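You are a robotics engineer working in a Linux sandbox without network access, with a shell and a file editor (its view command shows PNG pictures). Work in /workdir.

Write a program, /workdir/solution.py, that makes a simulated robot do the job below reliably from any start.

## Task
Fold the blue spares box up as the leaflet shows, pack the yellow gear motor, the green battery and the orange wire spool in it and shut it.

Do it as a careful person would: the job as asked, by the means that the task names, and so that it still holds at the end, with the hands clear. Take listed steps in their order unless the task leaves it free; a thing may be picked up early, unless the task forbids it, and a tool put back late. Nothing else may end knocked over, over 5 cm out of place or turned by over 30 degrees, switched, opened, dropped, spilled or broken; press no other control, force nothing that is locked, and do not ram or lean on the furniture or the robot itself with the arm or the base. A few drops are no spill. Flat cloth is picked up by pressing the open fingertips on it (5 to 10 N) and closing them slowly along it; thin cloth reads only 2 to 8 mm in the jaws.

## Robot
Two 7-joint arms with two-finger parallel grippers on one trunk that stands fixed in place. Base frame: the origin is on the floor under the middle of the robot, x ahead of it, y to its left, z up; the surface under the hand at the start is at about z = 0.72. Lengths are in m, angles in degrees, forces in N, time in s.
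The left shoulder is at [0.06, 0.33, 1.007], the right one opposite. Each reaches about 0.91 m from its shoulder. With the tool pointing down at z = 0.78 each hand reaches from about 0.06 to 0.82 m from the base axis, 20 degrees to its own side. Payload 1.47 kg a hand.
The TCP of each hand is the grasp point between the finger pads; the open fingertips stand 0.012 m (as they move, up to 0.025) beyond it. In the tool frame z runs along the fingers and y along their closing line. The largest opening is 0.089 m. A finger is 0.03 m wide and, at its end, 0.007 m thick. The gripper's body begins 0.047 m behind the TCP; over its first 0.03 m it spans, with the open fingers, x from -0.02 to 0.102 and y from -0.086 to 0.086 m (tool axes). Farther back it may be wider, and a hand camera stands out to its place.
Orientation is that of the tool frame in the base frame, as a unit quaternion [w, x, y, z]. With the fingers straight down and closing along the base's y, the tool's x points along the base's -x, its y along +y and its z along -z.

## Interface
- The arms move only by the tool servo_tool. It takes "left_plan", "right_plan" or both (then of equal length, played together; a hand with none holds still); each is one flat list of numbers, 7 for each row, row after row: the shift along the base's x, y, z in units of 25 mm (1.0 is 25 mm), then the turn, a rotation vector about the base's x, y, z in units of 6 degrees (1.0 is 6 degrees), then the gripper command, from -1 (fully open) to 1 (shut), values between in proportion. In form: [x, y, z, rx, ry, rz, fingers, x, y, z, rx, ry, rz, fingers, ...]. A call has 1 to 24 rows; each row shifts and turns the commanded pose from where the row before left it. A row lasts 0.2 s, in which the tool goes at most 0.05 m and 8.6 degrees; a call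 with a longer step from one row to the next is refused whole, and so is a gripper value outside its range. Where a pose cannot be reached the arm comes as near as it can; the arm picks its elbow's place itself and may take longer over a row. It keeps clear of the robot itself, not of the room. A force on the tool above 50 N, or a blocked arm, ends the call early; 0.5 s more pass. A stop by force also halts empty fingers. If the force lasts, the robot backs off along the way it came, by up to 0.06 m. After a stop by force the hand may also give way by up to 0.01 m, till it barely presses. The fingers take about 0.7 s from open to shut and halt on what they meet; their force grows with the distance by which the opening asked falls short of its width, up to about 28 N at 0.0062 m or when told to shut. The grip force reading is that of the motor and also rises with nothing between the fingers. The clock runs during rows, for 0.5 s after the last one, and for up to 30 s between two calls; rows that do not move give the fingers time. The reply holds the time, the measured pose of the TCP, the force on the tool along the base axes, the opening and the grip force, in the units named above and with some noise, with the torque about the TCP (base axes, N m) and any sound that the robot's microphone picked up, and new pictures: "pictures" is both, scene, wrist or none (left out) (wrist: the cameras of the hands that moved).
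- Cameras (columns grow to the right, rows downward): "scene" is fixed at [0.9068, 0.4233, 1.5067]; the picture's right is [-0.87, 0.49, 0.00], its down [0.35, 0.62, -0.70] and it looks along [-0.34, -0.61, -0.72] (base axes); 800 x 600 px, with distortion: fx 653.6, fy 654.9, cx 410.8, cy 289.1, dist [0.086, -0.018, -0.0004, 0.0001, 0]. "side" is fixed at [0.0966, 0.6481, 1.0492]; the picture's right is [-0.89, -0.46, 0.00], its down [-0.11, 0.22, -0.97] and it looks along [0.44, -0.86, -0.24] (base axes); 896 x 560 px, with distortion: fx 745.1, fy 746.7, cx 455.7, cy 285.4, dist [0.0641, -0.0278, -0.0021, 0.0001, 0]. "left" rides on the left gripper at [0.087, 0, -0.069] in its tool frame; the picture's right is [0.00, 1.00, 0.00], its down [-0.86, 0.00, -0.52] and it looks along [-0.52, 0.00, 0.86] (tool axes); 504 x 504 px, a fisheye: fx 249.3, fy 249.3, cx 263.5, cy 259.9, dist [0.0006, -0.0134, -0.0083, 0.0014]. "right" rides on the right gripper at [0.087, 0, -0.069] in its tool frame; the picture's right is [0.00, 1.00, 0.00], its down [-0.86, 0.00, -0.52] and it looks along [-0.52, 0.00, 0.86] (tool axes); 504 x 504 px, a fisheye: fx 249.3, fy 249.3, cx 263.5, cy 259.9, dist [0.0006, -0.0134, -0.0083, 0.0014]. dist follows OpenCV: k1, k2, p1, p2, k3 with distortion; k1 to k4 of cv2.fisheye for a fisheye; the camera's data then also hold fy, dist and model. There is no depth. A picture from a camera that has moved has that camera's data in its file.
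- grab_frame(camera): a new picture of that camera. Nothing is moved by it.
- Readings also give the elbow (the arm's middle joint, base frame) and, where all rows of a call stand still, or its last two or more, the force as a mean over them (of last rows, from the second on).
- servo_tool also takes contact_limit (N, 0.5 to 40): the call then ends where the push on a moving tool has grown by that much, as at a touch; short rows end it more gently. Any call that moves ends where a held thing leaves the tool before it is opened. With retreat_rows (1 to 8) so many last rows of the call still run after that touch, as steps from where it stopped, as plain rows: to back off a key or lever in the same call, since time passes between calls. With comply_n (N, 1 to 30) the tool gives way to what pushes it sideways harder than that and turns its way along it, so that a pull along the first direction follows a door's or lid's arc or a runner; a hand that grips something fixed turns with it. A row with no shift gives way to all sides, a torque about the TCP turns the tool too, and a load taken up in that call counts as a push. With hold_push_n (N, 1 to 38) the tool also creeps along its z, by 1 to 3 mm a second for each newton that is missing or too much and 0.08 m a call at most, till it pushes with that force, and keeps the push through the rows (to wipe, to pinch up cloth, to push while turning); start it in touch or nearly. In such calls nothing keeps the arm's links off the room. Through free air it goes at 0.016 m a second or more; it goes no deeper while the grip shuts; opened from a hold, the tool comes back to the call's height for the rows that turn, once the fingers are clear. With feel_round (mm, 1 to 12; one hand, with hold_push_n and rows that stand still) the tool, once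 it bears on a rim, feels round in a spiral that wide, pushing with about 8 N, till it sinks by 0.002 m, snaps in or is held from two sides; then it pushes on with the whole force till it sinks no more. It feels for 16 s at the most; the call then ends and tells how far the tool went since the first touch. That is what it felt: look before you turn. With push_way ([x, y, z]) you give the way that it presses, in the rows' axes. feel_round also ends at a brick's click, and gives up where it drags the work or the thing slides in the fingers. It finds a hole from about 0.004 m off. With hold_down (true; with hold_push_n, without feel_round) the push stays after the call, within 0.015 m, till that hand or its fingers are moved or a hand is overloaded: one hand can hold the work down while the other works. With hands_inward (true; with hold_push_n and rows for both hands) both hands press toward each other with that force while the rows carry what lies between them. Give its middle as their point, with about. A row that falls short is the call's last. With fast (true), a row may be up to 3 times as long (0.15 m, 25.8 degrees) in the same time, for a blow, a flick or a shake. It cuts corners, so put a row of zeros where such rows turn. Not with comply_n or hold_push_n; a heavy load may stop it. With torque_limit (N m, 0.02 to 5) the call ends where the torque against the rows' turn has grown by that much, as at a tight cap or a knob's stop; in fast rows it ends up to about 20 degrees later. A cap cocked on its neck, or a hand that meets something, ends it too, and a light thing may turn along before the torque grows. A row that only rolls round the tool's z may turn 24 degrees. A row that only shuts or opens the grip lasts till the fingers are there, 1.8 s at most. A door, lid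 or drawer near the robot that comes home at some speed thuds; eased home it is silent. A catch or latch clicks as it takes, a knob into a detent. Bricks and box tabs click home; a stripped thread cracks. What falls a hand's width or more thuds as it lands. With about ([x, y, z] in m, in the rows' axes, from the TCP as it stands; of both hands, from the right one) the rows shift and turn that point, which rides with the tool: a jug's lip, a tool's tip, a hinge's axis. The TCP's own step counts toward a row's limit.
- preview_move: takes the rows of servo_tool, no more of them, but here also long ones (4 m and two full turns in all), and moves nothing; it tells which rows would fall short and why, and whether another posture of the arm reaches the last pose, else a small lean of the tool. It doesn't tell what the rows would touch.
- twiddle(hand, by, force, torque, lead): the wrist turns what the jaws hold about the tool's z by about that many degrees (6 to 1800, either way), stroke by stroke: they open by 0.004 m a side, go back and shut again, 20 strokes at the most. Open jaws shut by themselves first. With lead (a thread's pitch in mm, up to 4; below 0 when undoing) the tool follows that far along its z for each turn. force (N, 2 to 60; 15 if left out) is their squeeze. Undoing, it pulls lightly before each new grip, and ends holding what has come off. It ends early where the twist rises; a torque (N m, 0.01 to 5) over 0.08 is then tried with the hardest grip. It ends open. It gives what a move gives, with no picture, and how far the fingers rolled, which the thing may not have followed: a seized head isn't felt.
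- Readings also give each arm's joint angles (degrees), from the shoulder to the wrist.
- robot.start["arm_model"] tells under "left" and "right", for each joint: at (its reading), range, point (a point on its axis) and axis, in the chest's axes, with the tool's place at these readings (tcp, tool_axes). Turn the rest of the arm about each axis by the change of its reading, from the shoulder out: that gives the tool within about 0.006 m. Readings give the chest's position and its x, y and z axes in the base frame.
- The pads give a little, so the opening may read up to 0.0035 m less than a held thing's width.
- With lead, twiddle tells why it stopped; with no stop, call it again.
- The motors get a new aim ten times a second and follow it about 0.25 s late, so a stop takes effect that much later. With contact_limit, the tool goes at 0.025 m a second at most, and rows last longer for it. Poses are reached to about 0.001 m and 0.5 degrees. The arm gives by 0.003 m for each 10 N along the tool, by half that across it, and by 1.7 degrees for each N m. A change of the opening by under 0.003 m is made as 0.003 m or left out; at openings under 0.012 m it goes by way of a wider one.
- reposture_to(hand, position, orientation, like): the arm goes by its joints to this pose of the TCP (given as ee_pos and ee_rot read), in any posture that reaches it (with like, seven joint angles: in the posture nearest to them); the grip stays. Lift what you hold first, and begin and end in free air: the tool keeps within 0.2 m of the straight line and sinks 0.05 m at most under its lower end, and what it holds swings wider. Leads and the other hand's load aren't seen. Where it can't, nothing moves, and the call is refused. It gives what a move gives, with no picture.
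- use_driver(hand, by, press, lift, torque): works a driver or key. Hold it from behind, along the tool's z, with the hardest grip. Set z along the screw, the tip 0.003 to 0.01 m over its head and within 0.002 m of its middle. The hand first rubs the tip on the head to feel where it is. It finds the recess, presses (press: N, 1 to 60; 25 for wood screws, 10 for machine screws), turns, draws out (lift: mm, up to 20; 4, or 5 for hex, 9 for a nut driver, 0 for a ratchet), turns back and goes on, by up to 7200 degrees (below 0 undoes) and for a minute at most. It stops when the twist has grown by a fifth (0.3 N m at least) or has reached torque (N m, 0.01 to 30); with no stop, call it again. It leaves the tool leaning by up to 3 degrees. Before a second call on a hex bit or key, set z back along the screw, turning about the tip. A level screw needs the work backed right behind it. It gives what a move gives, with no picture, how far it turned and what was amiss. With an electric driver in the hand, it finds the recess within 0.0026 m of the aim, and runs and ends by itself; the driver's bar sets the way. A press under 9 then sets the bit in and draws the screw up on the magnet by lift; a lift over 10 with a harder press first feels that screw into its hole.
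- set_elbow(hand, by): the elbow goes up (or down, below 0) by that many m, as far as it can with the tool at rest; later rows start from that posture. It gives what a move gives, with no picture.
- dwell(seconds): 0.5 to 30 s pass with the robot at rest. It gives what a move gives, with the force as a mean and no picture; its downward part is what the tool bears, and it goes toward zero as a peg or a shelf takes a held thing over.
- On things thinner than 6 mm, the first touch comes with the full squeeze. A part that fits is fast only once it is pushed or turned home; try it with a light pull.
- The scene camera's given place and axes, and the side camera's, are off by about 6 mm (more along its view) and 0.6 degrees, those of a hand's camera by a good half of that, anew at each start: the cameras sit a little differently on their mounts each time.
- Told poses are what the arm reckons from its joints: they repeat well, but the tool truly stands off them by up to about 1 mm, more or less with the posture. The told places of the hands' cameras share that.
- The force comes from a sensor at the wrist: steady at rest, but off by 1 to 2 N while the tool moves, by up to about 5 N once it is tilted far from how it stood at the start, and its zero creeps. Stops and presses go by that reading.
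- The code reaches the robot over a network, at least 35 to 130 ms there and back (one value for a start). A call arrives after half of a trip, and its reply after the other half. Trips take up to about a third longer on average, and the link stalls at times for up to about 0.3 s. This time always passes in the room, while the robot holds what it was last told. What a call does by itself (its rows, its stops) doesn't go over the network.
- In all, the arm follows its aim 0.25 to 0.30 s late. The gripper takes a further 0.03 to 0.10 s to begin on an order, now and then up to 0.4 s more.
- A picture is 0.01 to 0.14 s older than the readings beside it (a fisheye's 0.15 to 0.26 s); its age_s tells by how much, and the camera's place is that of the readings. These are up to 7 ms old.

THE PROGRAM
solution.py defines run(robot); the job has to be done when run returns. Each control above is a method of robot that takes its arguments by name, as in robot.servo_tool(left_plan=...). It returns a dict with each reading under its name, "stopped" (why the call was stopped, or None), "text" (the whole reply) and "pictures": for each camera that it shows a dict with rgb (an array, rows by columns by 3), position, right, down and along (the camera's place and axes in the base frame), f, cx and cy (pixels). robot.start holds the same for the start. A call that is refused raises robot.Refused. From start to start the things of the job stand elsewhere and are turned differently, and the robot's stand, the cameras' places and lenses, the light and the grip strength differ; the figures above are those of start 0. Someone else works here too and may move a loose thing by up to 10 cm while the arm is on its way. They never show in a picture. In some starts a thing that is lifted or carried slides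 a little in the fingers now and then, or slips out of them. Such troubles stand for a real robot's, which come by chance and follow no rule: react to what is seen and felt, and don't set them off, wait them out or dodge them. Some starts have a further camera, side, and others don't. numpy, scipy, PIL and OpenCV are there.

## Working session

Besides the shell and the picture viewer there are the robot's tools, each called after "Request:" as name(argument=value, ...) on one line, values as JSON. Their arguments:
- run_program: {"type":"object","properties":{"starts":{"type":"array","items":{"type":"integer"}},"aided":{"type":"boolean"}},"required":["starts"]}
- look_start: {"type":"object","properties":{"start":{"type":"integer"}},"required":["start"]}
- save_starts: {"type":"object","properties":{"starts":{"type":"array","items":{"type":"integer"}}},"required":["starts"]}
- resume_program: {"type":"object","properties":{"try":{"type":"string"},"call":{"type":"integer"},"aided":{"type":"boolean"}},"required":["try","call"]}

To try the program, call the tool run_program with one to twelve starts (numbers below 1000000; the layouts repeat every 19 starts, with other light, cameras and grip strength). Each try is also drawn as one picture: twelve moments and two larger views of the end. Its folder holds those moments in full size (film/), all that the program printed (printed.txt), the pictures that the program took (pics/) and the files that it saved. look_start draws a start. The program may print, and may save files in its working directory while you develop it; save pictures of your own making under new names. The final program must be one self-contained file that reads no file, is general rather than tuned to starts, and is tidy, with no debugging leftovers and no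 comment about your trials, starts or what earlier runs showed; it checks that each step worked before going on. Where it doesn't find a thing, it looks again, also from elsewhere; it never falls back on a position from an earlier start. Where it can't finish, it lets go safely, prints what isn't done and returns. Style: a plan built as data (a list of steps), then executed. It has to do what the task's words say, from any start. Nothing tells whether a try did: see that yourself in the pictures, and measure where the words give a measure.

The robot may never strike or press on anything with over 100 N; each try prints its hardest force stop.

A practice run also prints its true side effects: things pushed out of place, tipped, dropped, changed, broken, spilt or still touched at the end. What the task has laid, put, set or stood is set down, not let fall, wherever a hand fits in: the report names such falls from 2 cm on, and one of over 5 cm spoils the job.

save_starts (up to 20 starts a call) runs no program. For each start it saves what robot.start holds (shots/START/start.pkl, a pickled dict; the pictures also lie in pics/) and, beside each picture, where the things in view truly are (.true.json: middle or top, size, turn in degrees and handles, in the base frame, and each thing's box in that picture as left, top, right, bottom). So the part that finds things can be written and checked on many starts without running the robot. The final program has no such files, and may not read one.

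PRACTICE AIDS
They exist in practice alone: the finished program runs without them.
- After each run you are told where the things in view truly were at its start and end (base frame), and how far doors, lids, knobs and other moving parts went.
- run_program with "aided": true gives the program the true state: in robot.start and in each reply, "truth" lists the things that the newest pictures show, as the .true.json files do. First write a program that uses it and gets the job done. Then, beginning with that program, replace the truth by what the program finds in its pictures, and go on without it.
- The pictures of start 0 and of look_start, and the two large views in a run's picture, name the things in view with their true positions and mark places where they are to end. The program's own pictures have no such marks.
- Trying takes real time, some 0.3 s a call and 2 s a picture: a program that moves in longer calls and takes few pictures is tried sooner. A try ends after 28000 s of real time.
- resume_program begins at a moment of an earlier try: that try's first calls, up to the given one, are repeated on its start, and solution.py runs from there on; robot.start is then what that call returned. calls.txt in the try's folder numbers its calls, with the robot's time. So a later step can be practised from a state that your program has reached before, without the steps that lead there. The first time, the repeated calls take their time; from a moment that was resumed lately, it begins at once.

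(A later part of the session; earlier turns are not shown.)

```bash
cd /workdir && cat src/c_vision.py
```

```text
# ---------------------------------------------------------------- seeing

TABLE_COLOUR = np.float32([190, 159, 113])
CELL = 5.0
GRID_X, GRID_Y = np.arange(100, 950, CELL), np.arange(-650, 750, CELL)


def grid_at(height):
    return np.stack(np.broadcast_arrays(GRID_X[:, None], GRID_Y, height), -1)


def cells(points):
    """Indices into a map of the table."""
    return tuple(np.clip((points[..., k] - axis[0]) / CELL + 0.5, 0, len(axis) - 1).astype(int)
                 for k, axis in enumerate((GRID_X, GRID_Y)))


class Camera:
    """What is learnt about a camera: how it sits off its told place, and its colour cast."""

    def __init__(self):
        self.mount = SAME
        self.gain = None


class View:
    """One picture."""

    def __init__(self, camera, picture):
        self.camera, self.lens = camera, picture
        self.told = shift(*1000 * np.array(picture['position']))
        self.told[:3, :3] = np.transpose([picture['right'], picture['down'], picture['along']])
        rgb = picture['rgb'].astype(np.float32) + 6
        if camera.gain is None:
            camera.gain = TABLE_COLOUR / np.median(rgb[(rgb[..., 2] < 0.74 * rgb[..., 0]) & (rgb[..., 0] > 90)], 0)
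        self.rgb = cv2.GaussianBlur(rgb * camera.gain, (0, 0), 0.7)
        red, _, blue = np.moveaxis(self.rgb, -1, 0)
        self.tint = blue - red
        self.card = (blue > 1.42 * red) & (blue > 32)
        self.bare = (blue < 0.72 * red) & (red > 40)

    def pixels(self, points, mount=None):
        pose = self.told @ (self.camera.mount if mount is None else mount)
        x, y, z = np.moveaxis((points - pose[:3, 3]) @ pose[:3, :3], -1, 0)
        k = self.lens['dist']
        if self.lens['model'] == 'fisheye':
            off = np.hypot(x, y) + 1e-9
            angle = np.minimum(np.arctan2(off, z), 1.5)
            scale = angle * np.polyval([*k[3::-1], 1], angle ** 2) / off
            u, v = x * scale, y * scale
        else:
            x, y = (np.clip(w / np.maximum(z, 1), -1.2, 1.2) for w in (x, y))
            square = x * x + y * y
            scale = np.polyval([k[4], k[1], k[0], 1], square)
            u = x * scale + 2 * k[2] * x * y + k[3] * (square + 2 * x * x)
            v = y * scale + 2 * k[3] * x * y + k[2] * (square + 2 * y * y)
        return np.stack([self.lens['f'] * u + self.lens['cx'], self.lens['fy'] * v + self.lens['cy']], -1)

    def shows(self, look):
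        return look(*np.moveaxis(self.rgb, -1, 0))

    def read(self, image, points):
        return sample(image, self.pixels(points))

    def overlap(self, place, shape):
        """How many more pixels of card than of table the model covers."""
        rim = np.int32(np.rint(self.pixels(carry(place, folded(shape, RIM)))))
        mask = np.zeros(self.card.shape, np.uint8)
        for index in range(len(PANELS)):
            cv2.fillPoly(mask, [rim[RIM[:, 0] == index]], 1)
        return int(self.card[mask > 0].sum()) - int(self.bare[mask > 0].sum())

    def silhouette(self, place, shape):
        """The rim samples that should show against the table: which, on what face, their pixels and outward normals."""
        low, high = (self.pixels(carry(place, folded(shape, RIM, height))) for height in (0, CARD))
        ahead = self.pixels(carry(place, folded(shape, np.c_[RIM[:, 0], RIM[:, 1:3] + RIM[:, 3:5]], 0))) - low
        mask = np.zeros(np.multiply(self.card.shape, 3), np.uint8)
        for index in range(len(PANELS)):
            a, b = (np.int32(np.rint(3 * face[RIM[:, 0] == index])) for face in (low, high))
            for polygons in ([a], [b], list(np.stack([a, b, np.roll(b, 1, 0), np.roll(a, 1, 0)], 1))):
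                cv2.fillPoly(mask, polygons, 1)
        which = np.tile(np.arange(len(RIM)), 2)
        normal = np.concatenate([unit(ahead)[:, ::-1] * signs for signs in ((1, -1), (-1, 1))])
        upper = dot((high - low)[which], normal) > 0
        spot = np.where(upper[:, None], high[which], low[which])
        keep = (norm(ahead)[which] > 0.3 * np.median(norm(ahead))) & (sample(mask, 3 * (spot - 2.5 * normal)[None])[0] > 0.5)
        keep &= sample(mask, 3 * (spot + np.array([1.0, 2.5, 4])[:, None, None] * normal)).max(0) < 0.5
        return which[keep], upper[keep].astype(int), spot[keep], normal[keep]

    def edges(self, spot, normal, reach):
        """How far along each normal the card gives way to the table (nan where not), and where the picture says otherwise."""
        steps = np.arange(-reach - 2.5, reach + 3, 0.5)
        line = spot[:, None] + steps[:, None] * normal[:, None]
        tint, card, bare = (sample(image, line) for image in (self.tint, self.card, self.bare))
        bend = tint[:, 5:-5] - (tint[:, :-10] + tint[:, 10:]) / 2
        edge = (bend[:, :-1] > 0) & (bend[:, 1:] <= 0) & (card[:, :-11] > 0.5) & (bare[:, 11:] > 0.5)
        offset = np.where(edge, steps[5:-6] + 0.5 * bend[:, :-1] / (np.abs(np.diff(bend)) + 1e-6), np.inf)
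        offset = np.take_along_axis(offset, np.abs(offset).argmin(1)[:, None], 1)[:, 0]
        middle = len(steps) // 2
        return np.where(edge.any(1), offset, np.nan), (bare[:, middle - 5] > 0.5) | (card[:, middle + 5] > 0.5)


def sample(image, pixels):
    if not pixels.size:
        return np.zeros(pixels.shape[:-1] + image.shape[2:])
    return cv2.remap(image if image.dtype == np.uint8 else np.float32(image), np.float32(pixels), None, cv2.INTER_LINEAR)


def agreement(views, place, shape):
    """How many points of the model's outline the pictures bear out, and how many they speak against."""
    counts = np.zeros(2)
    for view in views:
        offset, against = view.edges(*view.silhouette(place, shape)[2:], 2)
        counts += np.isfinite(offset).sum(), (against & np.isnan(offset)).sum()
    return counts


def fit(views, place, shape, creases=(), cameras=(), reaches=(10, 6, 4, 2, 2)):
    """Bring the model's outline onto the pictures' by moving the box and the named creases.

    With `cameras`, their mounts are found as well.
    """
    spread = np.r_[30, 30, 10, [8] * len(creases),
                   [4, 4, 4, 0.4, 0.4, 0.4] * len(cameras), [0.7] * 3 * len(views) * bool(cameras)]

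    def model(values):
        own, angles, mounts, drifts = np.split(values, np.cumsum([3, len(creases), 6 * len(cameras)]))
        return (place @ shift(*own[:2]) @ turn(Z, own[2]),
                {**shape, **{name: shape.get(name, 0) + change for name, change in zip(creases, angles)}},
                {camera: shift(*mount[:3]) @ turn(mount[3:]) for camera, mount in zip(cameras, mounts.reshape(-1, 6))},
                dict(zip(views, drifts.reshape(-1, 3))))

    def misses(values, matches):
        at, angles, mounts, drifts = model(values)
        faces = carry(at, np.array([folded(angles, RIM, height) for height in (0, CARD)]))
        return np.concatenate([dot(view.pixels(faces[face, which] + drifts.get(view, 0), mounts.get(view.camera)) - seen, normal)
                               for view, which, face, seen, normal in matches])

    values = np.zeros(len(spread))
    for reach in reaches:
        matches = []
        for view in views:
            which, face, spot, normal = view.silhouette(*model(values)[:2])
            offset = view.edges(spot, normal, reach)[0]
            found = np.isfinite(offset)
            matches.append((view, which[found], face[found], (spot + offset[:, None] * normal)[found], normal[found]))
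        miss = misses(values, matches)
        slopes = np.transpose([(misses(values + 0.01 * nudge, matches) - miss) / 0.01 for nudge in np.eye(len(values))])
        change = np.zeros(len(values))
        for _ in range(4):
            weighted = slopes.T / (1 + ((miss + slopes @ change) * 4 / reach) ** 2)
            change = -np.linalg.solve(weighted @ slopes + np.diag(spread ** -2.0), weighted @ miss + values / spread ** 2)
        values = values + change
        for camera, mount in model(values)[2].items():
            camera.mount = mount
    return model(values)[:2]


def search(views, shape, table, turns):
    """Where on the table, at one of the turns, a box of this shape covers the most card and the least wood."""
    points = folded(shape, FACES)
    levels, level = np.unique(np.rint(points[:, 2] / 10), return_inverse=True)
    votes = np.array([sum(view.read(view.card - 2.0 * view.bare, grid_at(table + 10 * height)) for view in views)
                      for height in levels])
    votes = np.pad(votes, ((0, 0), (60, 60), (60, 60)))
    best = []
    for degrees in turns:
        offsets = np.int32(np.rint(carry(turn(Z, degrees), points)[:, :2] / CELL)) + 60
        score = sum(votes[k, i:i + len(GRID_X), j:j + len(GRID_Y)] for k, (i, j) in zip(level, offsets))
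        i, j = np.unravel_index(score.argmax(), score.shape)
        best.append((score[i, j], GRID_X[i], GRID_Y[j], degrees))
    _, x, y, degrees = max(best)
    return shift(x, y, table) @ turn(Z, degrees)


def yellow(red, green, blue):
    return (green > 0.91 * red) & (green < 1.12 * red) & (blue < 0.76 * green) & (green > 50)


def green(red, green, blue):
    return (green > 1.2 * red) & (green > 1.15 * blue) & (green > 30)


def orange(red, green, blue):
    return (green < 0.66 * red) & (blue < 0.55 * red) & (red > 50)


def pale(red, green, blue):
    return 8 * np.log(blue)


def oblong(left, right, near, far):
    return trace([(left, near), (right, near), (right, far), (left, far)])


@dataclass
class Part:
    """A part lies with its length along y. Its marks are patches: how each looks, at which heights, and its outline."""
    colour: object
    length: float
    height: float
    marks: list
    contrast: float = 0.33
    grips: tuple = (0, 180)


PARTS = {
    'yellow gear motor': Part(yellow, 61, 22, [(yellow, (7, 25), oblong(-9.5, 9.5, -30.5, 17.5)),
                                               (pale, (15,), np.r_[oblong(11, 18, -23, -17), oblong(-18, -11, -23, -17)][::2])]),
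    'green battery': Part(green, 68, 19, [(green, (5, 22), oblong(-18.5, 18.5, -34, 34))]),
    'orange wire spool': Part(orange, 48, 28, [(pale, (32,), trace([(24 * cos(a), 24 * sin(a)) for a in range(0, 360, 10)]))],
                              0.85, range(0, 360, 30)),
}


def spot_part(views, part, table, within):
    """Roughly where on the map's cells `within` a part's colour shows, or None."""
    grid = grid_at(table + 4 + part.height / 2)
    votes = sum(np.minimum(ndimage.gaussian_filter(view.read(view.shows(part.colour), grid), 3), 0.25) for view in views) * within
    if votes.max() < 0.04:
        return None
    peaks, _ = ndimage.label(votes > 0.7 * votes.max())
    return grid[peaks == peaks.flat[votes.argmax()]].mean(0) * (1, 1, 0) + table * Z


def find_part(view, part, near):
    """The pose of a part that lies within 150 mm of a point of the table, or None."""
    grid = near + np.stack(np.broadcast_arrays(np.arange(400), np.arange(400)[:, None], 0), -1) - (200, 200, 0)
    patches = [(ndimage.gaussian_filter(np.min([view.read(view.shows(look), grid + height * Z) for height in heights], 0), 1.2),
                [np.vstack([rim[:, :2] + rim[:, :1:-1] * (-off, off) for off in offs]) for offs in ((1.3, 3), (-1.3, -3))]) for look, heights, rim in part.marks]

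    def best_spot(spots, degrees):
        spin = turn(Z, degrees)[:2, :2]
        steps = [np.subtract(*(sample(image, spots[:, None] + points @ spin.T) for points in pair)) for image, pair in patches]
        contrast = np.clip(np.hstack(steps), -1, 1).mean(1)
        return contrast.max(), *spots[contrast.argmax()], degrees

    x, y, degrees = 200, 200, 0
    for shifts, turns in ((np.arange(-150, 151, 3), np.arange(0, 360, 7.5)), (np.arange(-4, 4.1, 0.5), np.arange(-8, 9))):
        spots = np.array(list(itertools.product(x + shifts, y + shifts)))
        contrast, x, y, degrees = max(best_spot(spots, angle) for angle in degrees + turns)
    return shift(*near + (x - 200, y - 200, 0)) @ turn(Z, degrees) if contrast > part.contrast else None


class Room:
    """What stands on the table beside the box: the tray, the leaflet that leans away behind it, the table's edges and the wall."""

    LOW, LEVEL = 36, 10

    def __init__(self, views, place):
        self.table = place[2, 3]
        grid = grid_at(self.table)
        wood = seen = shine = 0
        for view in views:
            red, green, _ = np.moveaxis(view.rgb, -1, 0)
            lit = view.rgb.max(-1) > 45
            lit[430:] &= view.lens['model'] != 'fisheye'
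            plain = lit & view.bare & (green > 0.78 * red) & (green < 0.92 * red)
            wood, seen, shine = (total + view.read(image, grid) for total, image in ((wood, plain), (seen, lit), (shine, plain * red)))
        rise = np.diff(ndimage.gaussian_filter1d(np.percentile(shine / (seen + 0.01), 60, axis=1), 1), prepend=0)
        self.edge = GRID_X[np.argmax(rise * (GRID_X < place[0, 3]) * (GRID_X > 150))]
        blank = np.zeros(grid.shape[:2], bool)
        blank[cells(carry(place, folded({}, np.r_[RIM[:, :3], FACES])))] = True
        blank = ndimage.binary_dilation(ndimage.binary_closing(blank, iterations=3), iterations=1)
        taken = ndimage.binary_opening((wood < 0.4 * seen + 0.01) & ~blank, iterations=2, border_value=1) | (grid[..., 0] < self.edge)
        sides = GRID_Y[np.mean(taken[GRID_X > self.edge], 0) < 0.85][[0, -1]]
        self.wall = sides[0]
        self.top = (grid[..., 0] > self.edge) & (GRID_Y > sides[0] + 20) & (GRID_Y < sides[1] - 20)
        self.parts = {name: spot_part(views, part, self.table, self.top & (grid[..., 0] < 800)) for name, part in PARTS.items()}
        tray = np.any([norm(grid - at) < 100 for at in self.parts.values() if at is not None] + [~self.top], 0)
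        tall = ndimage.binary_opening(taken & ~tray, iterations=3)
        foot = np.where(tall.any(0), GRID_X[tall.argmax(0)], np.inf)
        foot = ndimage.grey_erosion(np.minimum(foot, 2000), structure=-0.4 * CELL * np.abs(np.arange(-16, 17)))
        height = np.clip(1.4 * (grid[..., 0] - foot) + self.LEVEL, 0, 330) * tall
        solid = height[..., None] > self.LEVEL * np.arange(45)
        self.to_tall = ndimage.distance_transform_edt(~solid, (CELL, CELL, self.LEVEL)) if solid.any() else solid + 999.0
        self.free, self.open = (CELL * (ndimage.distance_transform_edt(~mask) - ndimage.distance_transform_edt(mask))
                                for mask in (taken, taken & self.top | (grid[..., 0] < 185)))

    def clearance(self, points, plan):
        """How far the points are from the leaflet and from low things, by the map `free` (of bare table) or `open`."""
        height = points[..., 2] - self.table
        tall = self.to_tall[(*cells(points), np.clip(height / self.LEVEL + 0.5, 0, 44).astype(int))]
        return np.minimum(tall, np.maximum(plan[cells(points)], height - self.LOW))
```

```bash
cd /workdir && cat src/d_arms.py src/e_choosing.py
```

```text
# ---------------------------------------------------------------- the arms

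SHOULDER = {'left': np.array([60.0, 330, 1007]), 'right': np.array([60.0, -330, 1007])}
OTHER = {'left': 'right', 'right': 'left'}
TIP = 24.3
WIDE = 88.8
UPPER_ARM, FOREARM, WRIST_OFFSET, HAND_LENGTH = 297.7, 351.2, 76.0, 247.0 + TIP

# Balls (x, y, z, radius) that cover a shut hand, in its own frame.
HAND_BALLS = np.array([
    (0, 0, -16, 16), (0, 0, -48, 26), (0, 27, -74, 26), (0, -27, -74, 26), (0, 18, -108, 36),
    (0, -18, -108, 36), (-45, 0, -115, 22), (-45, 0, -140, 22), (94, 0, -105, 32), (65, 0, -140, 28),
    (0, 0, -145, 50), (0, 0, -190, 48), (0, 0, -235, 48), (0, 0, -275, 50)], float)
ARM_RADII = np.r_[HAND_BALLS[:, 3], 55, 50, 50, 50, 50, 55, 62, 62]


def nearest_side(point):
    return min(SHOULDER, key=lambda side: norm(point - SHOULDER[side]))


def posture(side, poses):
    """Elbow-up postures for a stack of poses: joint angles, reach to spare and the covering balls' centres."""
    along, camera = poses[..., :3, 2], poses[..., :3, 0]
    flange = poses[..., :3, 3] - HAND_LENGTH * along - SHOULDER[side]
    forearm = unit(flange)
    for _ in range(4):
        outward = unit(forearm - dot(forearm, along)[..., None] * along)
        wrist = flange - WRIST_OFFSET * outward
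        ahead, span = unit(wrist * (1, 1, 0)), norm(wrist)
        slope = bearing(wrist[..., 2], dot(wrist, ahead))
        upper, lower = (slope + sign * np.degrees(np.arccos(np.clip((a * a + span ** 2 - b * b) / (2 * a * span), -1, 1)))
                        for sign, a, b in ((-1, UPPER_ARM, FOREARM), (1, FOREARM, UPPER_ARM)))
        pitch = lower + 12.75
        forearm = sin(pitch)[..., None] * ahead + cos(pitch)[..., None] * Z
    elbow = UPPER_ARM * (sin(upper)[..., None] * ahead + cos(upper)[..., None] * Z)
    level, bend = np.cross(Z, ahead), unit(np.cross(forearm, along))
    sign = 1 if side == 'right' else -1
    joints = np.stack([
        sign * bearing(ahead[..., 0], ahead[..., 1]), upper - 10.16, 0 * span, pitch - upper + 10.16,
        sign * bearing(dot(level, bend), dot(np.cross(level, bend), forearm)),
        np.degrees(np.arccos(np.clip(dot(forearm, along), -1, 1))),
        sign * bearing(dot(outward, camera), dot(np.cross(outward, camera), along))], -1)
    links = [wrist - back * forearm for back in (0, 60, 120, 180, 240, 300)] + [elbow, 0.7 * elbow]
    balls = np.concatenate([carry(poses, HAND_BALLS[:, :3]), np.stack(links, -2) + SHOULDER[side]], -2)
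    return joints, UPPER_ARM + FOREARM - span, balls


class Hand:
    """One arm. Its poses and forces are given in `frame`; `roll` tells how the hand is turned over."""

    def __init__(self, rig, side):
        self.rig, self.side = rig, side
        self.frame = self.roll = SAME
        self.zero = np.zeros(3)
        self.gap = self.opening()
        self.aim = self.held_at = self.measured()
        self.relief = None    # the opening and the poses by which the hand lets go of what it holds

    def use(self, frame=SAME, flipped=False):
        self.frame, self.roll = frame, roll_for(frame, flipped)

    def reading(self, name):
        return np.array(self.rig.reply[f'{self.side}_{name}'], float)

    def opening(self):
        return 1000 * float(self.reading('finger_gap'))

    def measured(self):
        pose = shift(*1000 * self.reading('ee_pos'))
        pose[:3, :3] = Rotation.from_quat(np.roll(self.reading('ee_rot'), -1)).as_matrix()
        return pose @ shift(z=TIP)

    def local(self, pose):
        return inv(self.frame) @ pose @ self.roll

    def point(self, corner=0):
        """Where the fingertips' point at `corner` along the tool's x is."""
        return (self.local(self.measured()) @ shift(corner))[:3, 3]

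    def push(self):
        name = 'mean force' if f'{self.side}_mean force' in self.rig.reply else 'ft_force'
        return self.reading(name)

    def tare(self):
        self.zero = self.push()

    def force(self):
        return (self.push() - self.zero) @ self.frame[:3, :3]

    def move(self, *poses, step=40, rest=0, gap=None, **options):
        """Go through the poses in straight lines. Tells whether a touch ended the way early."""
        self.gap = self.gap if gap is None else gap
        grip = 1 - 2 * self.gap / WIDE
        rows, aims, last = [], [], self.aim @ shift(z=-TIP)
        for pose in poses:
            goal = self.frame @ pose @ self.roll @ shift(z=-TIP)
            way = goal[:3, 3] - last[:3, 3]
            spin = Rotation.from_matrix(goal[:3, :3] @ last[:3, :3].T).as_rotvec(degrees=True)
            count = int(max(norm(way) / step, norm(spin) / 8) + 0.999) or 1
            for _ in range(count):
                last = shift(*way / count) @ turn(spin, 1 / count, last[:3, 3]) @ last
                rows.append([*way / count / 25, *spin / count / 6, grip])
                aims.append(last)
        rows += [[0] * 6 + [grip]] * rest
        aims += [last] * rest
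        for first in range(0, len(rows), 24):
            plan = [float(value) for row in rows[first:first + 24] for value in row]
            stopped = self.rig.call('servo_tool', **{self.side + '_plan': plan}, **options)['stopped']
            self.aim = self.measured() if stopped else aims[first:first + 24][-1] @ shift(z=TIP)
            if stopped and 'contact_limit' in options:
                return True
            if stopped:
                raise Setback(f'the {self.side} arm was stopped: {stopped}')
        return False

    def nudge(self, x=0, y=0, z=0, **options):
        return self.move(shift(x, y, z) @ self.local(self.aim), **options)

    def fly(self, pose):
        """Go through free air to a pose, in the elbow-up posture."""
        goal = self.frame @ pose @ self.roll
        like = posture(self.side, goal)[0]
        centre = goal @ shift(z=-TIP)
        stopped = self.rig.call('reposture_to', hand=self.side, position=(centre[:3, 3] / 1000).tolist(), like=like.tolist(),
                                orientation=np.roll(Rotation.from_matrix(goal[:3, :3]).as_quat(), 1).tolist())['stopped']
        self.aim = self.measured()
        if stopped:
            raise Setback(f'the {self.side} arm was stopped: {stopped}')


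def roll_for(frame, flipped):
    """The hand is the same turned by half a turn or mirrored, but for the side that its camera is on."""
    return (MIRROR_Y if np.linalg.det(frame) < 0 else SAME) @ (HALF_TURN if flipped else SAME)


class Rig:
    """The robot, with its last reply and its two hands."""

    def __init__(self, robot):
        self.robot, self.reply = robot, robot.start
        self.clicks = 0
        self.hands = {side: Hand(self, side) for side in SHOULDER}

    def call(self, control, **arguments):
        try:
            self.reply = getattr(self.robot, control)(**arguments)
        except self.robot.Refused as reason:
            raise Setback(f'{control} was refused: {reason}') from None
        self.clicks += sum(line.count('click') for line in re.findall('heard:.*', self.reply['text']))
        return self.reply

    def wait(self, seconds):
        self.call('dwell', seconds=seconds)


# ---------------------------------------------------------------- choosing hands and places

@dataclass
class Step:
    """A step of the plan. It is done in one of its `frames` on the box, which may be mirrored."""
    name: str
    work: object
    frames: list
    way: list                                    # poses that the working hand passes
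    hold: tuple = None                           # x, y and force with which the other hand holds the box down
    assist: list = None                          # poses that the other hand passes toward the end
    folds: dict = field(default_factory=dict)    # for each crease, the angle that it should keep and by how much it may miss
    clicks: int = 0                              # how many tabs have to click home
    part: str = None                             # what the working hand has to fetch

    def result(self, shape):
        return {**shape, **{name: angles[0] for name, angles in self.folds.items()}}


def above(pose, shape):
    return shift(z=max(0, hover_height(shape) - pose[2, 3])) @ pose


def comfort(room, side, poses):
    """How easily an arm takes each run of poses (1 with ease, 0 barely), and where its balls then are."""
    joints, spare, balls = posture(side, poses)
    elbow, pitch, roll = (joints[..., k] for k in (3, 5, 6))
    margins = [spare / 45, (170 - elbow) / 20, (pitch - 10) / 20, (168 - abs(roll)) / 20, (180 - abs(roll - roll[..., :1])) / 20,
               (room.clearance(balls[..., 0, :], room.free) - 8) / 12,
               (room.clearance(balls, room.open) - ARM_RADII)[..., 1:].min(-1) / 25,
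               (balls[..., :len(HAND_BALLS), 0] - HAND_BALLS[:, 3] - 120).min(-1) / 30,
               (balls[..., 1] - ARM_RADII - room.wall).min(-1) / 40]
    return np.min(margins, (0, -1)), balls


def least_gap(first, second):
    """Between an arm in some poses and the other arm in some poses, given by their balls."""
    radii = [np.tile(np.float32(ARM_RADII + 10 * (ARM_RADII > 49)), balls.shape[-3]) for balls in (first, second)]
    a, b = (np.float32(balls.reshape(*balls.shape[:-3], len(sizes), 3)) for balls, sizes in zip((first, second), radii))
    squares = dot(a, a)[..., None] + dot(b, b)[..., None, :] - 2 * a @ np.swapaxes(b, -1, -2)
    return (np.sqrt(np.maximum(squares, 0)) - radii[0][:, None] - radii[1]).min((-1, -2))


def stands(step, shape, frame):
    """The poses in which a leaning hand can hold the box down without touching its walls."""
    poses = np.array([tool((*step.hold[:2], CARD + 2 * abs(sin(camera))), toward + camera, 30, toward, 15 * cos(camera))
                      for toward in range(0, 360, 45) for camera in range(0, 360, 90)])
    walls = np.concatenate([folded(state, np.r_[RIM[:, :3], FACES]) for state in (shape, step.result(shape))])
    balls = carry(frame @ poses @ roll_for(frame, False), HAND_BALLS[:, :3])
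    gaps = (norm(balls[:, :, None] - walls[walls[:, 2] > 8]).min(-1, initial=999) - HAND_BALLS[:, 3]).min(-1)
    return poses[gaps >= min(-3, gaps.max())]


def choices(step, shape, room, places):
    """Each way of doing a step, with its merit, its best stand and whether its assisting hand is flipped at each place."""
    for index, frame in enumerate(step.frames):
        at = (places @ frame)[:, None]
        rolls = np.array([roll_for(frame, flipped) for flipped in (False, True)])
        way = np.array([above(step.way[0], shape), above(step.way[-1], step.result(shape)), *step.way])
        holds = stands(step, shape, frame) if step.hold else None
        for side in SHOULDER:
            if step.hold:
                hold_ease, hold_balls = comfort(room, OTHER[side], (at @ holds @ rolls[0])[:, :, None])
            if step.assist:
                help_ease, help_balls = comfort(room, OTHER[side], at[:, None] @ np.array(step.assist) @ rolls[:, None])
            for flipped, roll in enumerate(rolls):
                merit, balls = comfort(room, side, at @ way @ roll)
                stand = helper_flipped = [None] * len(places)
                if room.parts.get(step.part) is not None:
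                    spot = room.parts[step.part]
                    merit = np.minimum(merit, posture(side, tool(spot))[1] / 45)
                if step.hold:
                    ease = np.minimum(hold_ease, merit[:, None] + 0.1 * np.minimum(hold_ease, 2))
                    rows, columns = np.nonzero(ease > 0)
                    ease[rows, columns] = np.minimum(ease[rows, columns], least_gap(balls[rows], hold_balls[rows, columns]) / 25 + 0.4)
                    merit, stand = np.minimum(merit, ease.max(1)), holds[ease.argmax(1)]
                if step.assist:
                    ease = np.minimum(help_ease, least_gap(balls[:, None, -1:], help_balls) / 25 + 0.8)
                    merit, helper_flipped = np.minimum(merit, ease.max(1)), ease.argmax(1)
                yield (index, side, flipped), merit, stand, helper_flipped


def merits(steps, shape, room, places, every=1):
    """How well the steps, or every so many of them, can be done at each place."""
    shapes = list(itertools.accumulate(steps, lambda before, step: step.result(before), initial=shape))
    return np.clip([np.max([merit for _, merit, _, _ in choices(step, before, room, places)], 0)
                    for step, before in list(zip(steps, shapes))[::every]], -1, 1)


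def plan_slide(steps, shape, room, place, grips):
    """The grip and the places along the way that slide the box to where the steps go best, or None if it is there."""
    offsets = [20 * np.arange(min(0, (low - now) // 20), max(0, (high - now) // 20) + 1)
               for now, low, high in zip(place[:2, 3], (room.edge + 60, -150), (620, 450))]
    places = np.array([[shift(x, y) for y in offsets[1]] for x in offsets[0]])[:, :, None] \
        @ place @ np.array([turn(Z, 7.5 * k) for k in range(48)])
    start = (np.abs(offsets[0]).argmin(), np.abs(offsets[1]).argmin(), 0)
    rim = folded(shape, RIM[::4])
    clear, resting = (np.array([room.clearance(carry(row, rim), plan).min(-1) for row in places]) for plan in (room.open, room.free))
    toll = np.where(clear > min(0, clear[start]) - 4, 1 + np.maximum(0, 5 - clear / 4) ** 2, np.inf)
    lengths = norm(np.moveaxis(np.indices((3, 3, 3)) - 1, 0, -1))

    def around(costs):
        return np.pad(np.pad(costs, ((0, 0), (0, 0), (1, 1)), 'wrap'), ((1, 1), (1, 1), (0, 0)), constant_values=np.inf)

    routes = {}
    for (index, grip), side, flipped in itertools.product(enumerate(grips), SHOULDER, (0, 1)):
        poses = (places @ grip @ roll_for(grip, flipped))[..., None, :, :]
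        if comfort(room, side, poses[start])[0] > 0:
            ease = np.array([comfort(room, side, row)[0] for row in poses])
            price = np.where(ease > 0, toll + 4 * np.maximum(0, 1 - ease), np.inf)
            costs = np.full(toll.shape, np.inf)
            costs[start] = 0
            for _ in range(60):
                costs = np.minimum(costs, price + ndimage.grey_erosion(around(costs), structure=-lengths)[1:-1, 1:-1, 1:-1])
            routes[index, side, flipped] = costs
    if not routes:
        return None
    cost = np.min(list(routes.values()), 0)
    nodes = np.argwhere((resting > 8) & np.isfinite(cost))
    nodes = np.r_[[start], nodes[((nodes - start) % 2 == 0).all(1)]]
    for every, count in ((4, 120), (1, 1)):
        table = merits(steps, shape, room, places[tuple(nodes.T)], every)
        effort = cost[tuple(nodes.T)]
        ranking = 1.5 * table[0] + table.min(0) + table.mean(0) - 0.001 * effort - 0.2 * (effort > 0)
        nodes = nodes[np.argsort(-ranking)[:count]]
    node = tuple(nodes[0])
    grip = min(routes, key=lambda key: routes[key][node])
    path, costs = [], around(routes[grip])
    while node != start:
        path.insert(0, places[node])
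        i, j, k = node
        move = np.unravel_index((costs[i:i + 3, j:j + 3, k:k + 3] + lengths + 1e9 * (lengths == 0)).argmin(), (3, 3, 3))
        node = (i + move[0] - 1, j + move[1] - 1, (k + move[2] - 1) % 48)
    return (*grip, path) if path else None
```

```bash
cd /workdir && cat src/f_job.py src/g_folding.py
```

```text
# ---------------------------------------------------------------- the job

class Job:
    """What is known about the box, and the looks and moves that all steps share."""

    def __init__(self, robot):
        self.rig = Rig(robot)
        self.hands = self.rig.hands
        self.cameras = {name: Camera() for name in ('scene', 'left', 'right')}
        self.place, self.shape, self.room = shift(450, 50, 720), {}, None
        self.packed = []

    def view(self, name):
        return View(self.cameras[name], self.rig.robot.grab_frame(camera=name)['pictures'][name])

    def middle(self):
        points = carry(self.place, folded(self.shape, RIM))
        return np.r_[(points.min(0) + points.max(0))[:2] / 2, self.place[2, 3]]

    def withdraw(self, hand):
        """Let go and rise clear of the box."""
        hand.use()
        if hand.relief:
            gap, poses, hand.relief = *hand.relief, None
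            if gap:
                hand.move(rest=3, gap=gap)
            hand.move(*poses, step=10)
        rise = self.place[2, 3] + hover_height(self.shape) - hand.measured()[2, 3]
        if rise > 5:
            hand.nudge(z=rise, step=30, rest=1)
        hand.aim = hand.measured()

    def park(self, hand, away=330):
        """Wait beside the box, looking at it. A wall may be close on the right."""
        self.withdraw(hand)
        x, y, table = self.middle()
        sign = np.sign(SHOULDER[hand.side][1])
        pose = tool((np.clip(x - 20, 330, 420), np.clip(y + sign * away, -310, 580), table + 250), 0, 22, sign * 90)
        if norm(hand.aim[:3, 3] - pose[:3, 3]) > 30:
            hand.fly(pose)

    def look_down(self, hand, spot, camera):
        """A picture from above a point of the table, with the hand's camera turned by so much from straight ahead."""
        shoulder = SHOULDER[hand.side]
        pose = tool(spot + max(215, hover_height(self.shape)) * Z, bearing(*(spot - shoulder)[:2]) + camera, corner=87)
        out = (pose[:3, 3] - shoulder) * (1, 1, 0)
        hand.use()
        hand.fly(shift(*-unit(out) * max(0, norm(out) - 590)) @ pose)
        hand.move(rest=1)
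        return self.view(hand.side)

    def survey(self):
        """Find the flat blank, feel the table's height, set the cameras right by the blank and map the table."""
        for hand in self.hands.values():
            hand.move(rest=1, gap=0)
            self.park(hand)
        self.place = search([self.view(name) for name in self.cameras], {}, self.place[2, 3], range(0, 360, 5))
        for hand in self.hands.values():
            self.park(hand)
        views, middle = [self.view(name) for name in self.cameras], self.middle()
        for side, hand in self.hands.items():
            views += [self.look_down(hand, middle + y * Y, camera) for y, camera in ((0, -90), (-150, 0), (150, 0), (0, 90))]
            if side == nearest_side(middle):
                hand.move(tool(middle + 30 * Z, bearing(*hand.aim[:2, 0])), rest=2)
                if not hand.nudge(z=-55, step=3, contact_limit=4):
                    raise Setback('no table was felt under the blank')
                table = hand.point()[2] - CARD
            self.park(hand)
        self.place = search(views, {}, table, range(0, 360, 3))
        self.place = fit(views, self.place, {}, cameras=list(self.cameras.values()), reaches=(12, 8, 5, 3, 2, 2))[0]
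        if not all(self.matches([view], self.place, {}, 0) for view in views) or not self.matches(views, self.place, {}, 1000):
            self.cameras = {name: Camera() for name in self.cameras}
            raise Setback('the pictures do not agree on where the blank lies')
        self.room = Room(views, self.place)

    def matches(self, views, place, shape, least):
        borne_out, gainsaid = agreement(views, place, shape)
        return borne_out >= least and gainsaid <= 0.3 * borne_out + 15

    def guess_shape(self, views, place, step):
        """After a step its creases may stand at any angle; those that it aimed at are the likeliest."""
        def covered(shape):
            return sum(view.overlap(place, shape) for view in views)

        guesses = [step.result(self.shape), {**dict.fromkeys(step.folds, 0), **self.shape}]
        for shape, name in itertools.product(guesses, step.folds):
            angles = range(-30 if 'ear' in name else 0, 120, 6)
            most, angle = max((covered({**shape, name: angle}), angle) for angle in angles)
            if most > covered(shape) + 60:
                shape[name] = angle
        return guesses[covered(guesses[1]) > covered(guesses[0]) + 60]

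    def look(self, step=None):
        """From the sides: where the box is and how it is folded."""
        for away in (330, 420, 270):
            for hand in self.hands.values():
                self.park(hand, away)
            self.rig.wait(0.5)
            views = [self.view(name) for name in self.cameras]
            for lost in (False, True):
                shape = step.result(self.shape) if step else self.shape
                place = search(views, shape, self.place[2, 3], range(0, 360, 4)) if lost else self.place
                place = fit(views, place, shape, reaches=(10, 6, 4))[0]
                shape = self.guess_shape(views, place, step) if step else shape
                place, shape = fit(views, place, shape, list(shape), reaches=(5, 3, 2, 2))
                if self.matches(views, place, shape, 120):
                    self.place, self.shape = place, shape
                    return
        raise Setback('the box is not to be made out')

    def sight(self, hand):
        """Take the box's place anew with a hand's own camera."""
        views = [self.view(hand.side)]
        place, shape = fit(views, self.place, self.shape, list(self.shape), reaches=(10, 6, 4, 2))
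        if not self.matches(views, place, shape, 30):
            raise Setback('the box is not where it was')
        self.place = place

    def approach(self, hand, frame, flipped, pose, gap=0):
        """Fly to above a pose in a frame on the box."""
        hand.use(self.place @ frame, flipped)
        hand.fly(above(pose, self.shape))
        hand.move(rest=2, gap=gap)
        hand.tare()
        self.sight(hand)
        hand.use(self.place @ frame, flipped)

    def descend(self, hand, pose):
        """Down to a pose that should be free, slowly from the height of the walls on."""
        hand.move(shift(z=max(0, WALL + 12 - pose[2, 3])) @ pose, step=25)
        if hand.move(pose, step=5, contact_limit=6):
            raise Setback('something is in the way')

    def hold_down(self, hand, stand, newtons):
        """Press the box on the table, giving way to the sideways force that builds up."""
        self.descend(hand, shift(z=7) @ stand)
        if not hand.move(shift(z=-7) @ stand, step=2, contact_limit=3):
            raise Setback('the box was not felt under the holding hand')
        hand.relief = 0, [shift(z=newtons / 2.6 + 3) @ hand.aim]
        for share in (0.4, 0.75, 1, 1):
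            hand.nudge(*hand.force()[:2] / 1.6 * (share > 0.4), rest=3, hold_push_n=share * newtons, hold_down=True, push_way=[0, 0, -1])
        hand.held_at = hand.measured()

    def follow(self, hand, holder):
        """Shift a hand's frame by as much as the box has slid under the holding hand."""
        hand.frame = shift(*(holder.measured() - holder.held_at)[:2, 3]) @ hand.frame
        holder.held_at = holder.measured()

    def pinch(self, hand, pose, gap):
        """Shut the fingers on a wall."""
        self.descend(hand, pose)
        hand.relief = gap, []
        hand.move(rest=5, gap=0)
        if hand.opening() > 8:
            raise Setback('the fingers did not shut on the wall')

    def slide(self, steps):
        """Take the box by a standing side and slide it to where the steps go best."""
        frames = [frame for name, frame in SIDES.items() if self.shape.get(name, 0) > 72]
        grip = shift(z=15 * bool(self.packed)) @ SIDE_GRIP
        plan = plan_slide(steps, self.shape, self.room, self.place, [frame @ grip for frame in frames])
        if plan:
            index, side, flipped, path = plan
            hand = self.hands[side]
            self.park(self.hands[OTHER[side]], 900)
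            self.approach(hand, frames[index], flipped, grip, 34)
            self.pinch(hand, grip, 34)
            poses = [inv(hand.frame) @ place @ frames[index] @ grip for place in path]
            hand.move(*[shift(z=1.5) @ pose for pose in [grip] + poses], poses[-1], step=22, rest=1)
            self.place = path[-1]
            self.withdraw(hand)
            self.look()

    def attempt(self, step, later, failed):
        """One go at a step, in the best way that has not failed yet. `failed` takes note of the way."""
        def best():
            options = [(min(merit[0], 1.5) - 0.5 * failed.count(key), key, stand[0], flipped[0])
                       for key, merit, stand, flipped in choices(step, self.shape, self.room, self.place[None])]
            return max(options, key=lambda option: option[0])

        if best()[0] < 0.45:
            self.slide([step] + later)
        _, key, stand, helper_flipped = best()
        failed.append(key)
        index, side, flipped = key
        frame, worker, helper = step.frames[index], self.hands[side], self.hands[OTHER[side]]
        try:
            if step.hold:
                self.approach(helper, frame, False, stand)
                self.hold_down(helper, stand, step.hold[2])
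            step.work(self, Crew(step, frame, worker, flipped, helper, helper_flipped))
        finally:
            for hand in (worker, helper):
                self.withdraw(hand)


@dataclass
class Crew:
    """Which hand does what in a step, and in which frame on the box."""
    step: Step
    frame: np.ndarray
    worker: Hand
    flipped: bool
    helper: Hand
    helper_flipped: bool


# ---------------------------------------------------------------- folding

def hinge(x, y, outward):
    """A frame on a crease, with x pointing out over its flap."""
    return shift(x, y) @ turn(Z, outward)


SIDES = {'right side': hinge(81.5, 0, 0), 'left side': MIRROR_X @ hinge(81.5, 0, 0)}
SIDE_GRIP = tool((0, 0, 18), 90)


def finger(out, up):
    """Upright shut fingers whose inner corner is at a place in a crease's frame."""
    return tool((out, 0, up), 0, 1.5, 180, -15)


def behind_flap(angle, width, lever):
    """The fingers behind a flap that stands at an angle: first against its edge, then on its back."""
    c, s = cos(angle), sin(angle)
    if angle <= 90:
        return finger((width - 3) * c + 1.5 * s, max(4, 1.5 + width * s - (width - lever)))
    return finger(lever * c + 1.5 * s, 1.5 + lever * s - 1.5 * c)


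def lift_edge(job, crew, width, push, top):
    """Press the fingers against the edge of a flap that lies on the table, and lift it by friction to the angle `top`."""
    hand = crew.worker
    job.descend(hand, finger(width + 8, 6))
    hand.move(rest=2)
    hand.tare()
    if not hand.move(finger(width + 8, -6), step=2, contact_limit=4):
        raise Setback('no table was felt beside the flap')
    hand.frame = shift(z=hand.point(-15)[2]) @ hand.frame
    aim, grip = np.array([width + 3.0, 0]), max(push, 9)
    for _ in range(10):
        hand.move(finger(*aim), step=3, rest=2)
        force = hand.force()[::2]
        if force[0] > grip - 1.5:
            break
        aim += -min(3.5, (grip - force[0]) / 1.5), np.clip((force[1] - 1) / 3.5, -0.7, 1)
    else:
        raise Setback('the edge of the flap was not felt')
    pivot, angle = hand.point(-15)[::2] - (width, 0), 0
    for count in range(40):
        stride = 3 if count < 2 else 4 + width / 22
        wanted = grip if count < 2 else np.interp(angle, (25, 50), (push, max(0.4 * push, min(push, 4))))
        heading = angle + np.degrees(stride / width / 2)
        out = np.array([cos(angle), sin(angle)])
        aim += stride * np.array([-sin(heading), cos(heading)]) - out * np.clip((wanted - force @ out) / 2, -2, 2)
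        hand.move(finger(*aim), step=stride / 2 + 0.1, rest=2)
        force, angle = hand.force()[::2], bearing(*hand.point(-15)[::2] - pivot)
        if norm(force) < 0.7:
            raise Setback('the fingers slipped off the edge of the flap')
        if angle > top:
            job.follow(hand, crew.helper)
            return angle
    raise Setback('the flap does not rise')


def fold_flap(job, crew, width, push, lever, most):
    """Lift a flap and bend it over to the angle `most`, from where it springs back to six tenths of that."""
    hand, (crease, *_) = crew.worker, crew.step.folds
    job.approach(hand, crew.frame, crew.flipped, crew.step.way[0])
    angle = job.shape.get(crease, 0) - 12
    if angle < 15:
        angle = lift_edge(job, crew, width, push, 45)
    else:
        job.descend(hand, shift(6) @ behind_flap(angle, width, lever))

    def sweep(start, end):
        hand.move(*[behind_flap(a, width, lever) for a in np.linspace(start, end, int(abs(end - start) / 8) + 2)], rest=1)
        return end

    angle = sweep(angle, most + 3)
    for _ in range(5):
        job.follow(hand, crew.helper)
        corner = hand.point(-15)[::2] - (0, 1.5)
        short = most - bearing(*corner) - np.degrees(1.5 / norm(corner))
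        if short < 1:
            break
        angle = sweep(angle, angle + min(8, 1.3 * short))
    job.rig.wait(7)
    sweep(angle, 0.5 * most)


def behind_ear(angle, off=0):
    """The fingers behind an ear, in a frame on its crease whose y points along the unfolded ear."""
    return tool((turn(Z, angle) @ (16 + off, 30, 9, 1))[:3], 90, 3, 0)


def fold_ear(job, crew):
    hand = crew.worker
    job.approach(hand, crew.frame, crew.flipped, crew.step.way[0])
    job.descend(hand, behind_ear(-32, 7))
    hand.move(*[behind_ear(angle) for angle in np.linspace(-32, 152, 23)], rest=1)
    job.rig.wait(6)
    hand.move(*[behind_ear(angle) for angle in np.linspace(152, 80, 9)], behind_ear(80, 3))


def square_side(job, crew):
    """The ears push a side outward as they go in; held upright for a while, it stays so."""
    hand = crew.worker
    job.approach(hand, crew.frame, crew.flipped, SIDE_GRIP, 34)
    job.pinch(hand, shift(2) @ SIDE_GRIP, 34)
    job.rig.wait(5)


ROLL = [(36, 66), (28, 60), (20, 58), (10, 58), (2, 62), (-6, 66), (-14, 63), (-22, 56), (-30, 50), (-42, 46), (-50, 40),
        (-56, 30), (-57, 20), (-56, 12), (-55, 6), (-52, 3)]
ROLL_AT = 42


def on_wall_top(out, up):
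    return tool((out, ROLL_AT + 68, up), 90, 20, 90, 15)


def lock_front(job, crew):
    """Roll the front wall over the ears, push its inner wall home, and press the tabs into their slots."""
    hand, helper = crew.worker, crew.helper
    job.approach(hand, crew.frame, crew.flipped, crew.step.way[0])
    lift_edge(job, crew, 87, 4.5, 58)
    hand.move(*[finger(*corner) for corner in ROLL], step=4, rest=2)
    aim = np.array([-47.0, 3])
    for _ in range(14):
        hand.move(finger(*aim), step=2, rest=2)
        job.follow(hand, helper)
        out, _, up = hand.point(15)
        if out > -9.5 or hand.force()[0] < -26:
            break
        aim += 3, np.clip(4.5 - up, -1, 1)
    if out < -13:
        raise Setback('the inner wall does not go home')
    hand.relief = 0, [hand.frame @ finger(out - 34, aim[1] + up) @ hand.roll for up in (4, 12)]
    hand.move(rest=5, hold_push_n=20, hold_down=True, push_way=[0, 0, -1])
    if job.rig.clicks < crew.step.clicks:
        press_tabs(job, crew)


def press_tabs(job, crew):
    """While one hand keeps the inner wall home, the other presses on the wall's top."""
    hand, helper = crew.worker, crew.helper
    job.park(helper)
    hand.relief = 0, [hand.frame @ shift(-6, 0, 10) @ inv(hand.frame) @ hand.aim]
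    helper.use(hand.frame, crew.helper_flipped)
    out = hand.point(15)[0] + 3
    helper.fly(above(on_wall_top(out, 56), job.shape))
    helper.move(on_wall_top(out, 56), step=20, rest=2)
    helper.tare()
    helper.move(on_wall_top(out, 38), step=3, contact_limit=5)
    for _ in range(10):
        if job.rig.clicks >= crew.step.clicks or helper.force()[2] > 36:
            break
        helper.nudge(z=-2.5, rest=2)
    job.withdraw(helper)


BACK = hinge(0, 61.5, 90)


def under_lid(angle, radius, lean=42):
    """Leaning fingers behind the back wall and the lid, at an angle and a distance from the back wall's crease."""
    return tool((radius * cos(angle) + 1.5 * sin(angle), 0, 1.5 + radius * sin(angle)), 0, lean, 0, -15)


RAISE = [under_lid(*spot) for spot in ((45, 170, 10), (44, 150, 30), (47, 125), (58, 120), (70, 100), (78, 70), (84, 45), (92, 36))]


def fold_back(job, crew):
    """Lift the lid's far edge, get the fingers under it, and push the back wall upright."""
    hand = crew.worker
    job.approach(hand, crew.frame, crew.flipped, crew.step.way[0])
    height = 1.5 + 41 * sin(job.shape.get('back wall', 0)) + 84 * sin(job.shape.get('back wall', 0) + job.shape.get('lid', 0))
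    if height < 22:
        lift_edge(job, crew, 188, 3, 45)
        hand.move(*RAISE[:2], step=10)
    else:
        job.descend(hand, under_lid(2, 205))
        hand.move(under_lid(4, 160), step=15)
    hand.move(*RAISE[2:], step=10, rest=5)
    hand.move(*RAISE[:1:-1], under_lid(25, 190), step=15)


def on_lid(angle, radius):
    """Upright fingers on the inside of the lid."""
    return tool((radius * cos(angle), 0, CARD + radius * sin(angle)), 180, corner=15)


def lay_back(job, crew):
    """Lay the lid on the table again, so that its flaps can be folded there."""
    hand = crew.worker
    angle = job.shape['back wall'] + job.shape['lid'] + 12
    job.approach(hand, crew.frame, crew.flipped, on_lid(angle, 140))
    hand.move(*[on_lid(a, 140) for a in np.linspace(angle, min(angle, 35), 6)], on_lid(8, 85), step=15)
    hand.move(on_lid(-3, 80), step=3, contact_limit=7)
    job.rig.wait(8)


def on_wing(angle):
    return turn(X, angle, (0, 61.5, 1.5)) @ tool((77, 158, 17), 90, 35, 90)


def raise_lid(job, crew):
    """Take the lid by a wing and stand the back wall up."""
    hand, angle = crew.worker, job.shape.get('back wall', 0)
    job.approach(hand, crew.frame, crew.flipped, on_wing(angle), 24)
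    job.pinch(hand, on_wing(angle), 24)
    hand.move(*[on_wing(a) for a in np.linspace(angle, 56, 12)])
    job.rig.wait(6)
    hand.move(on_wing(52), on_wing(48), rest=1)
    hand.relief = 24, [hand.aim @ shift(z=-50)]
```

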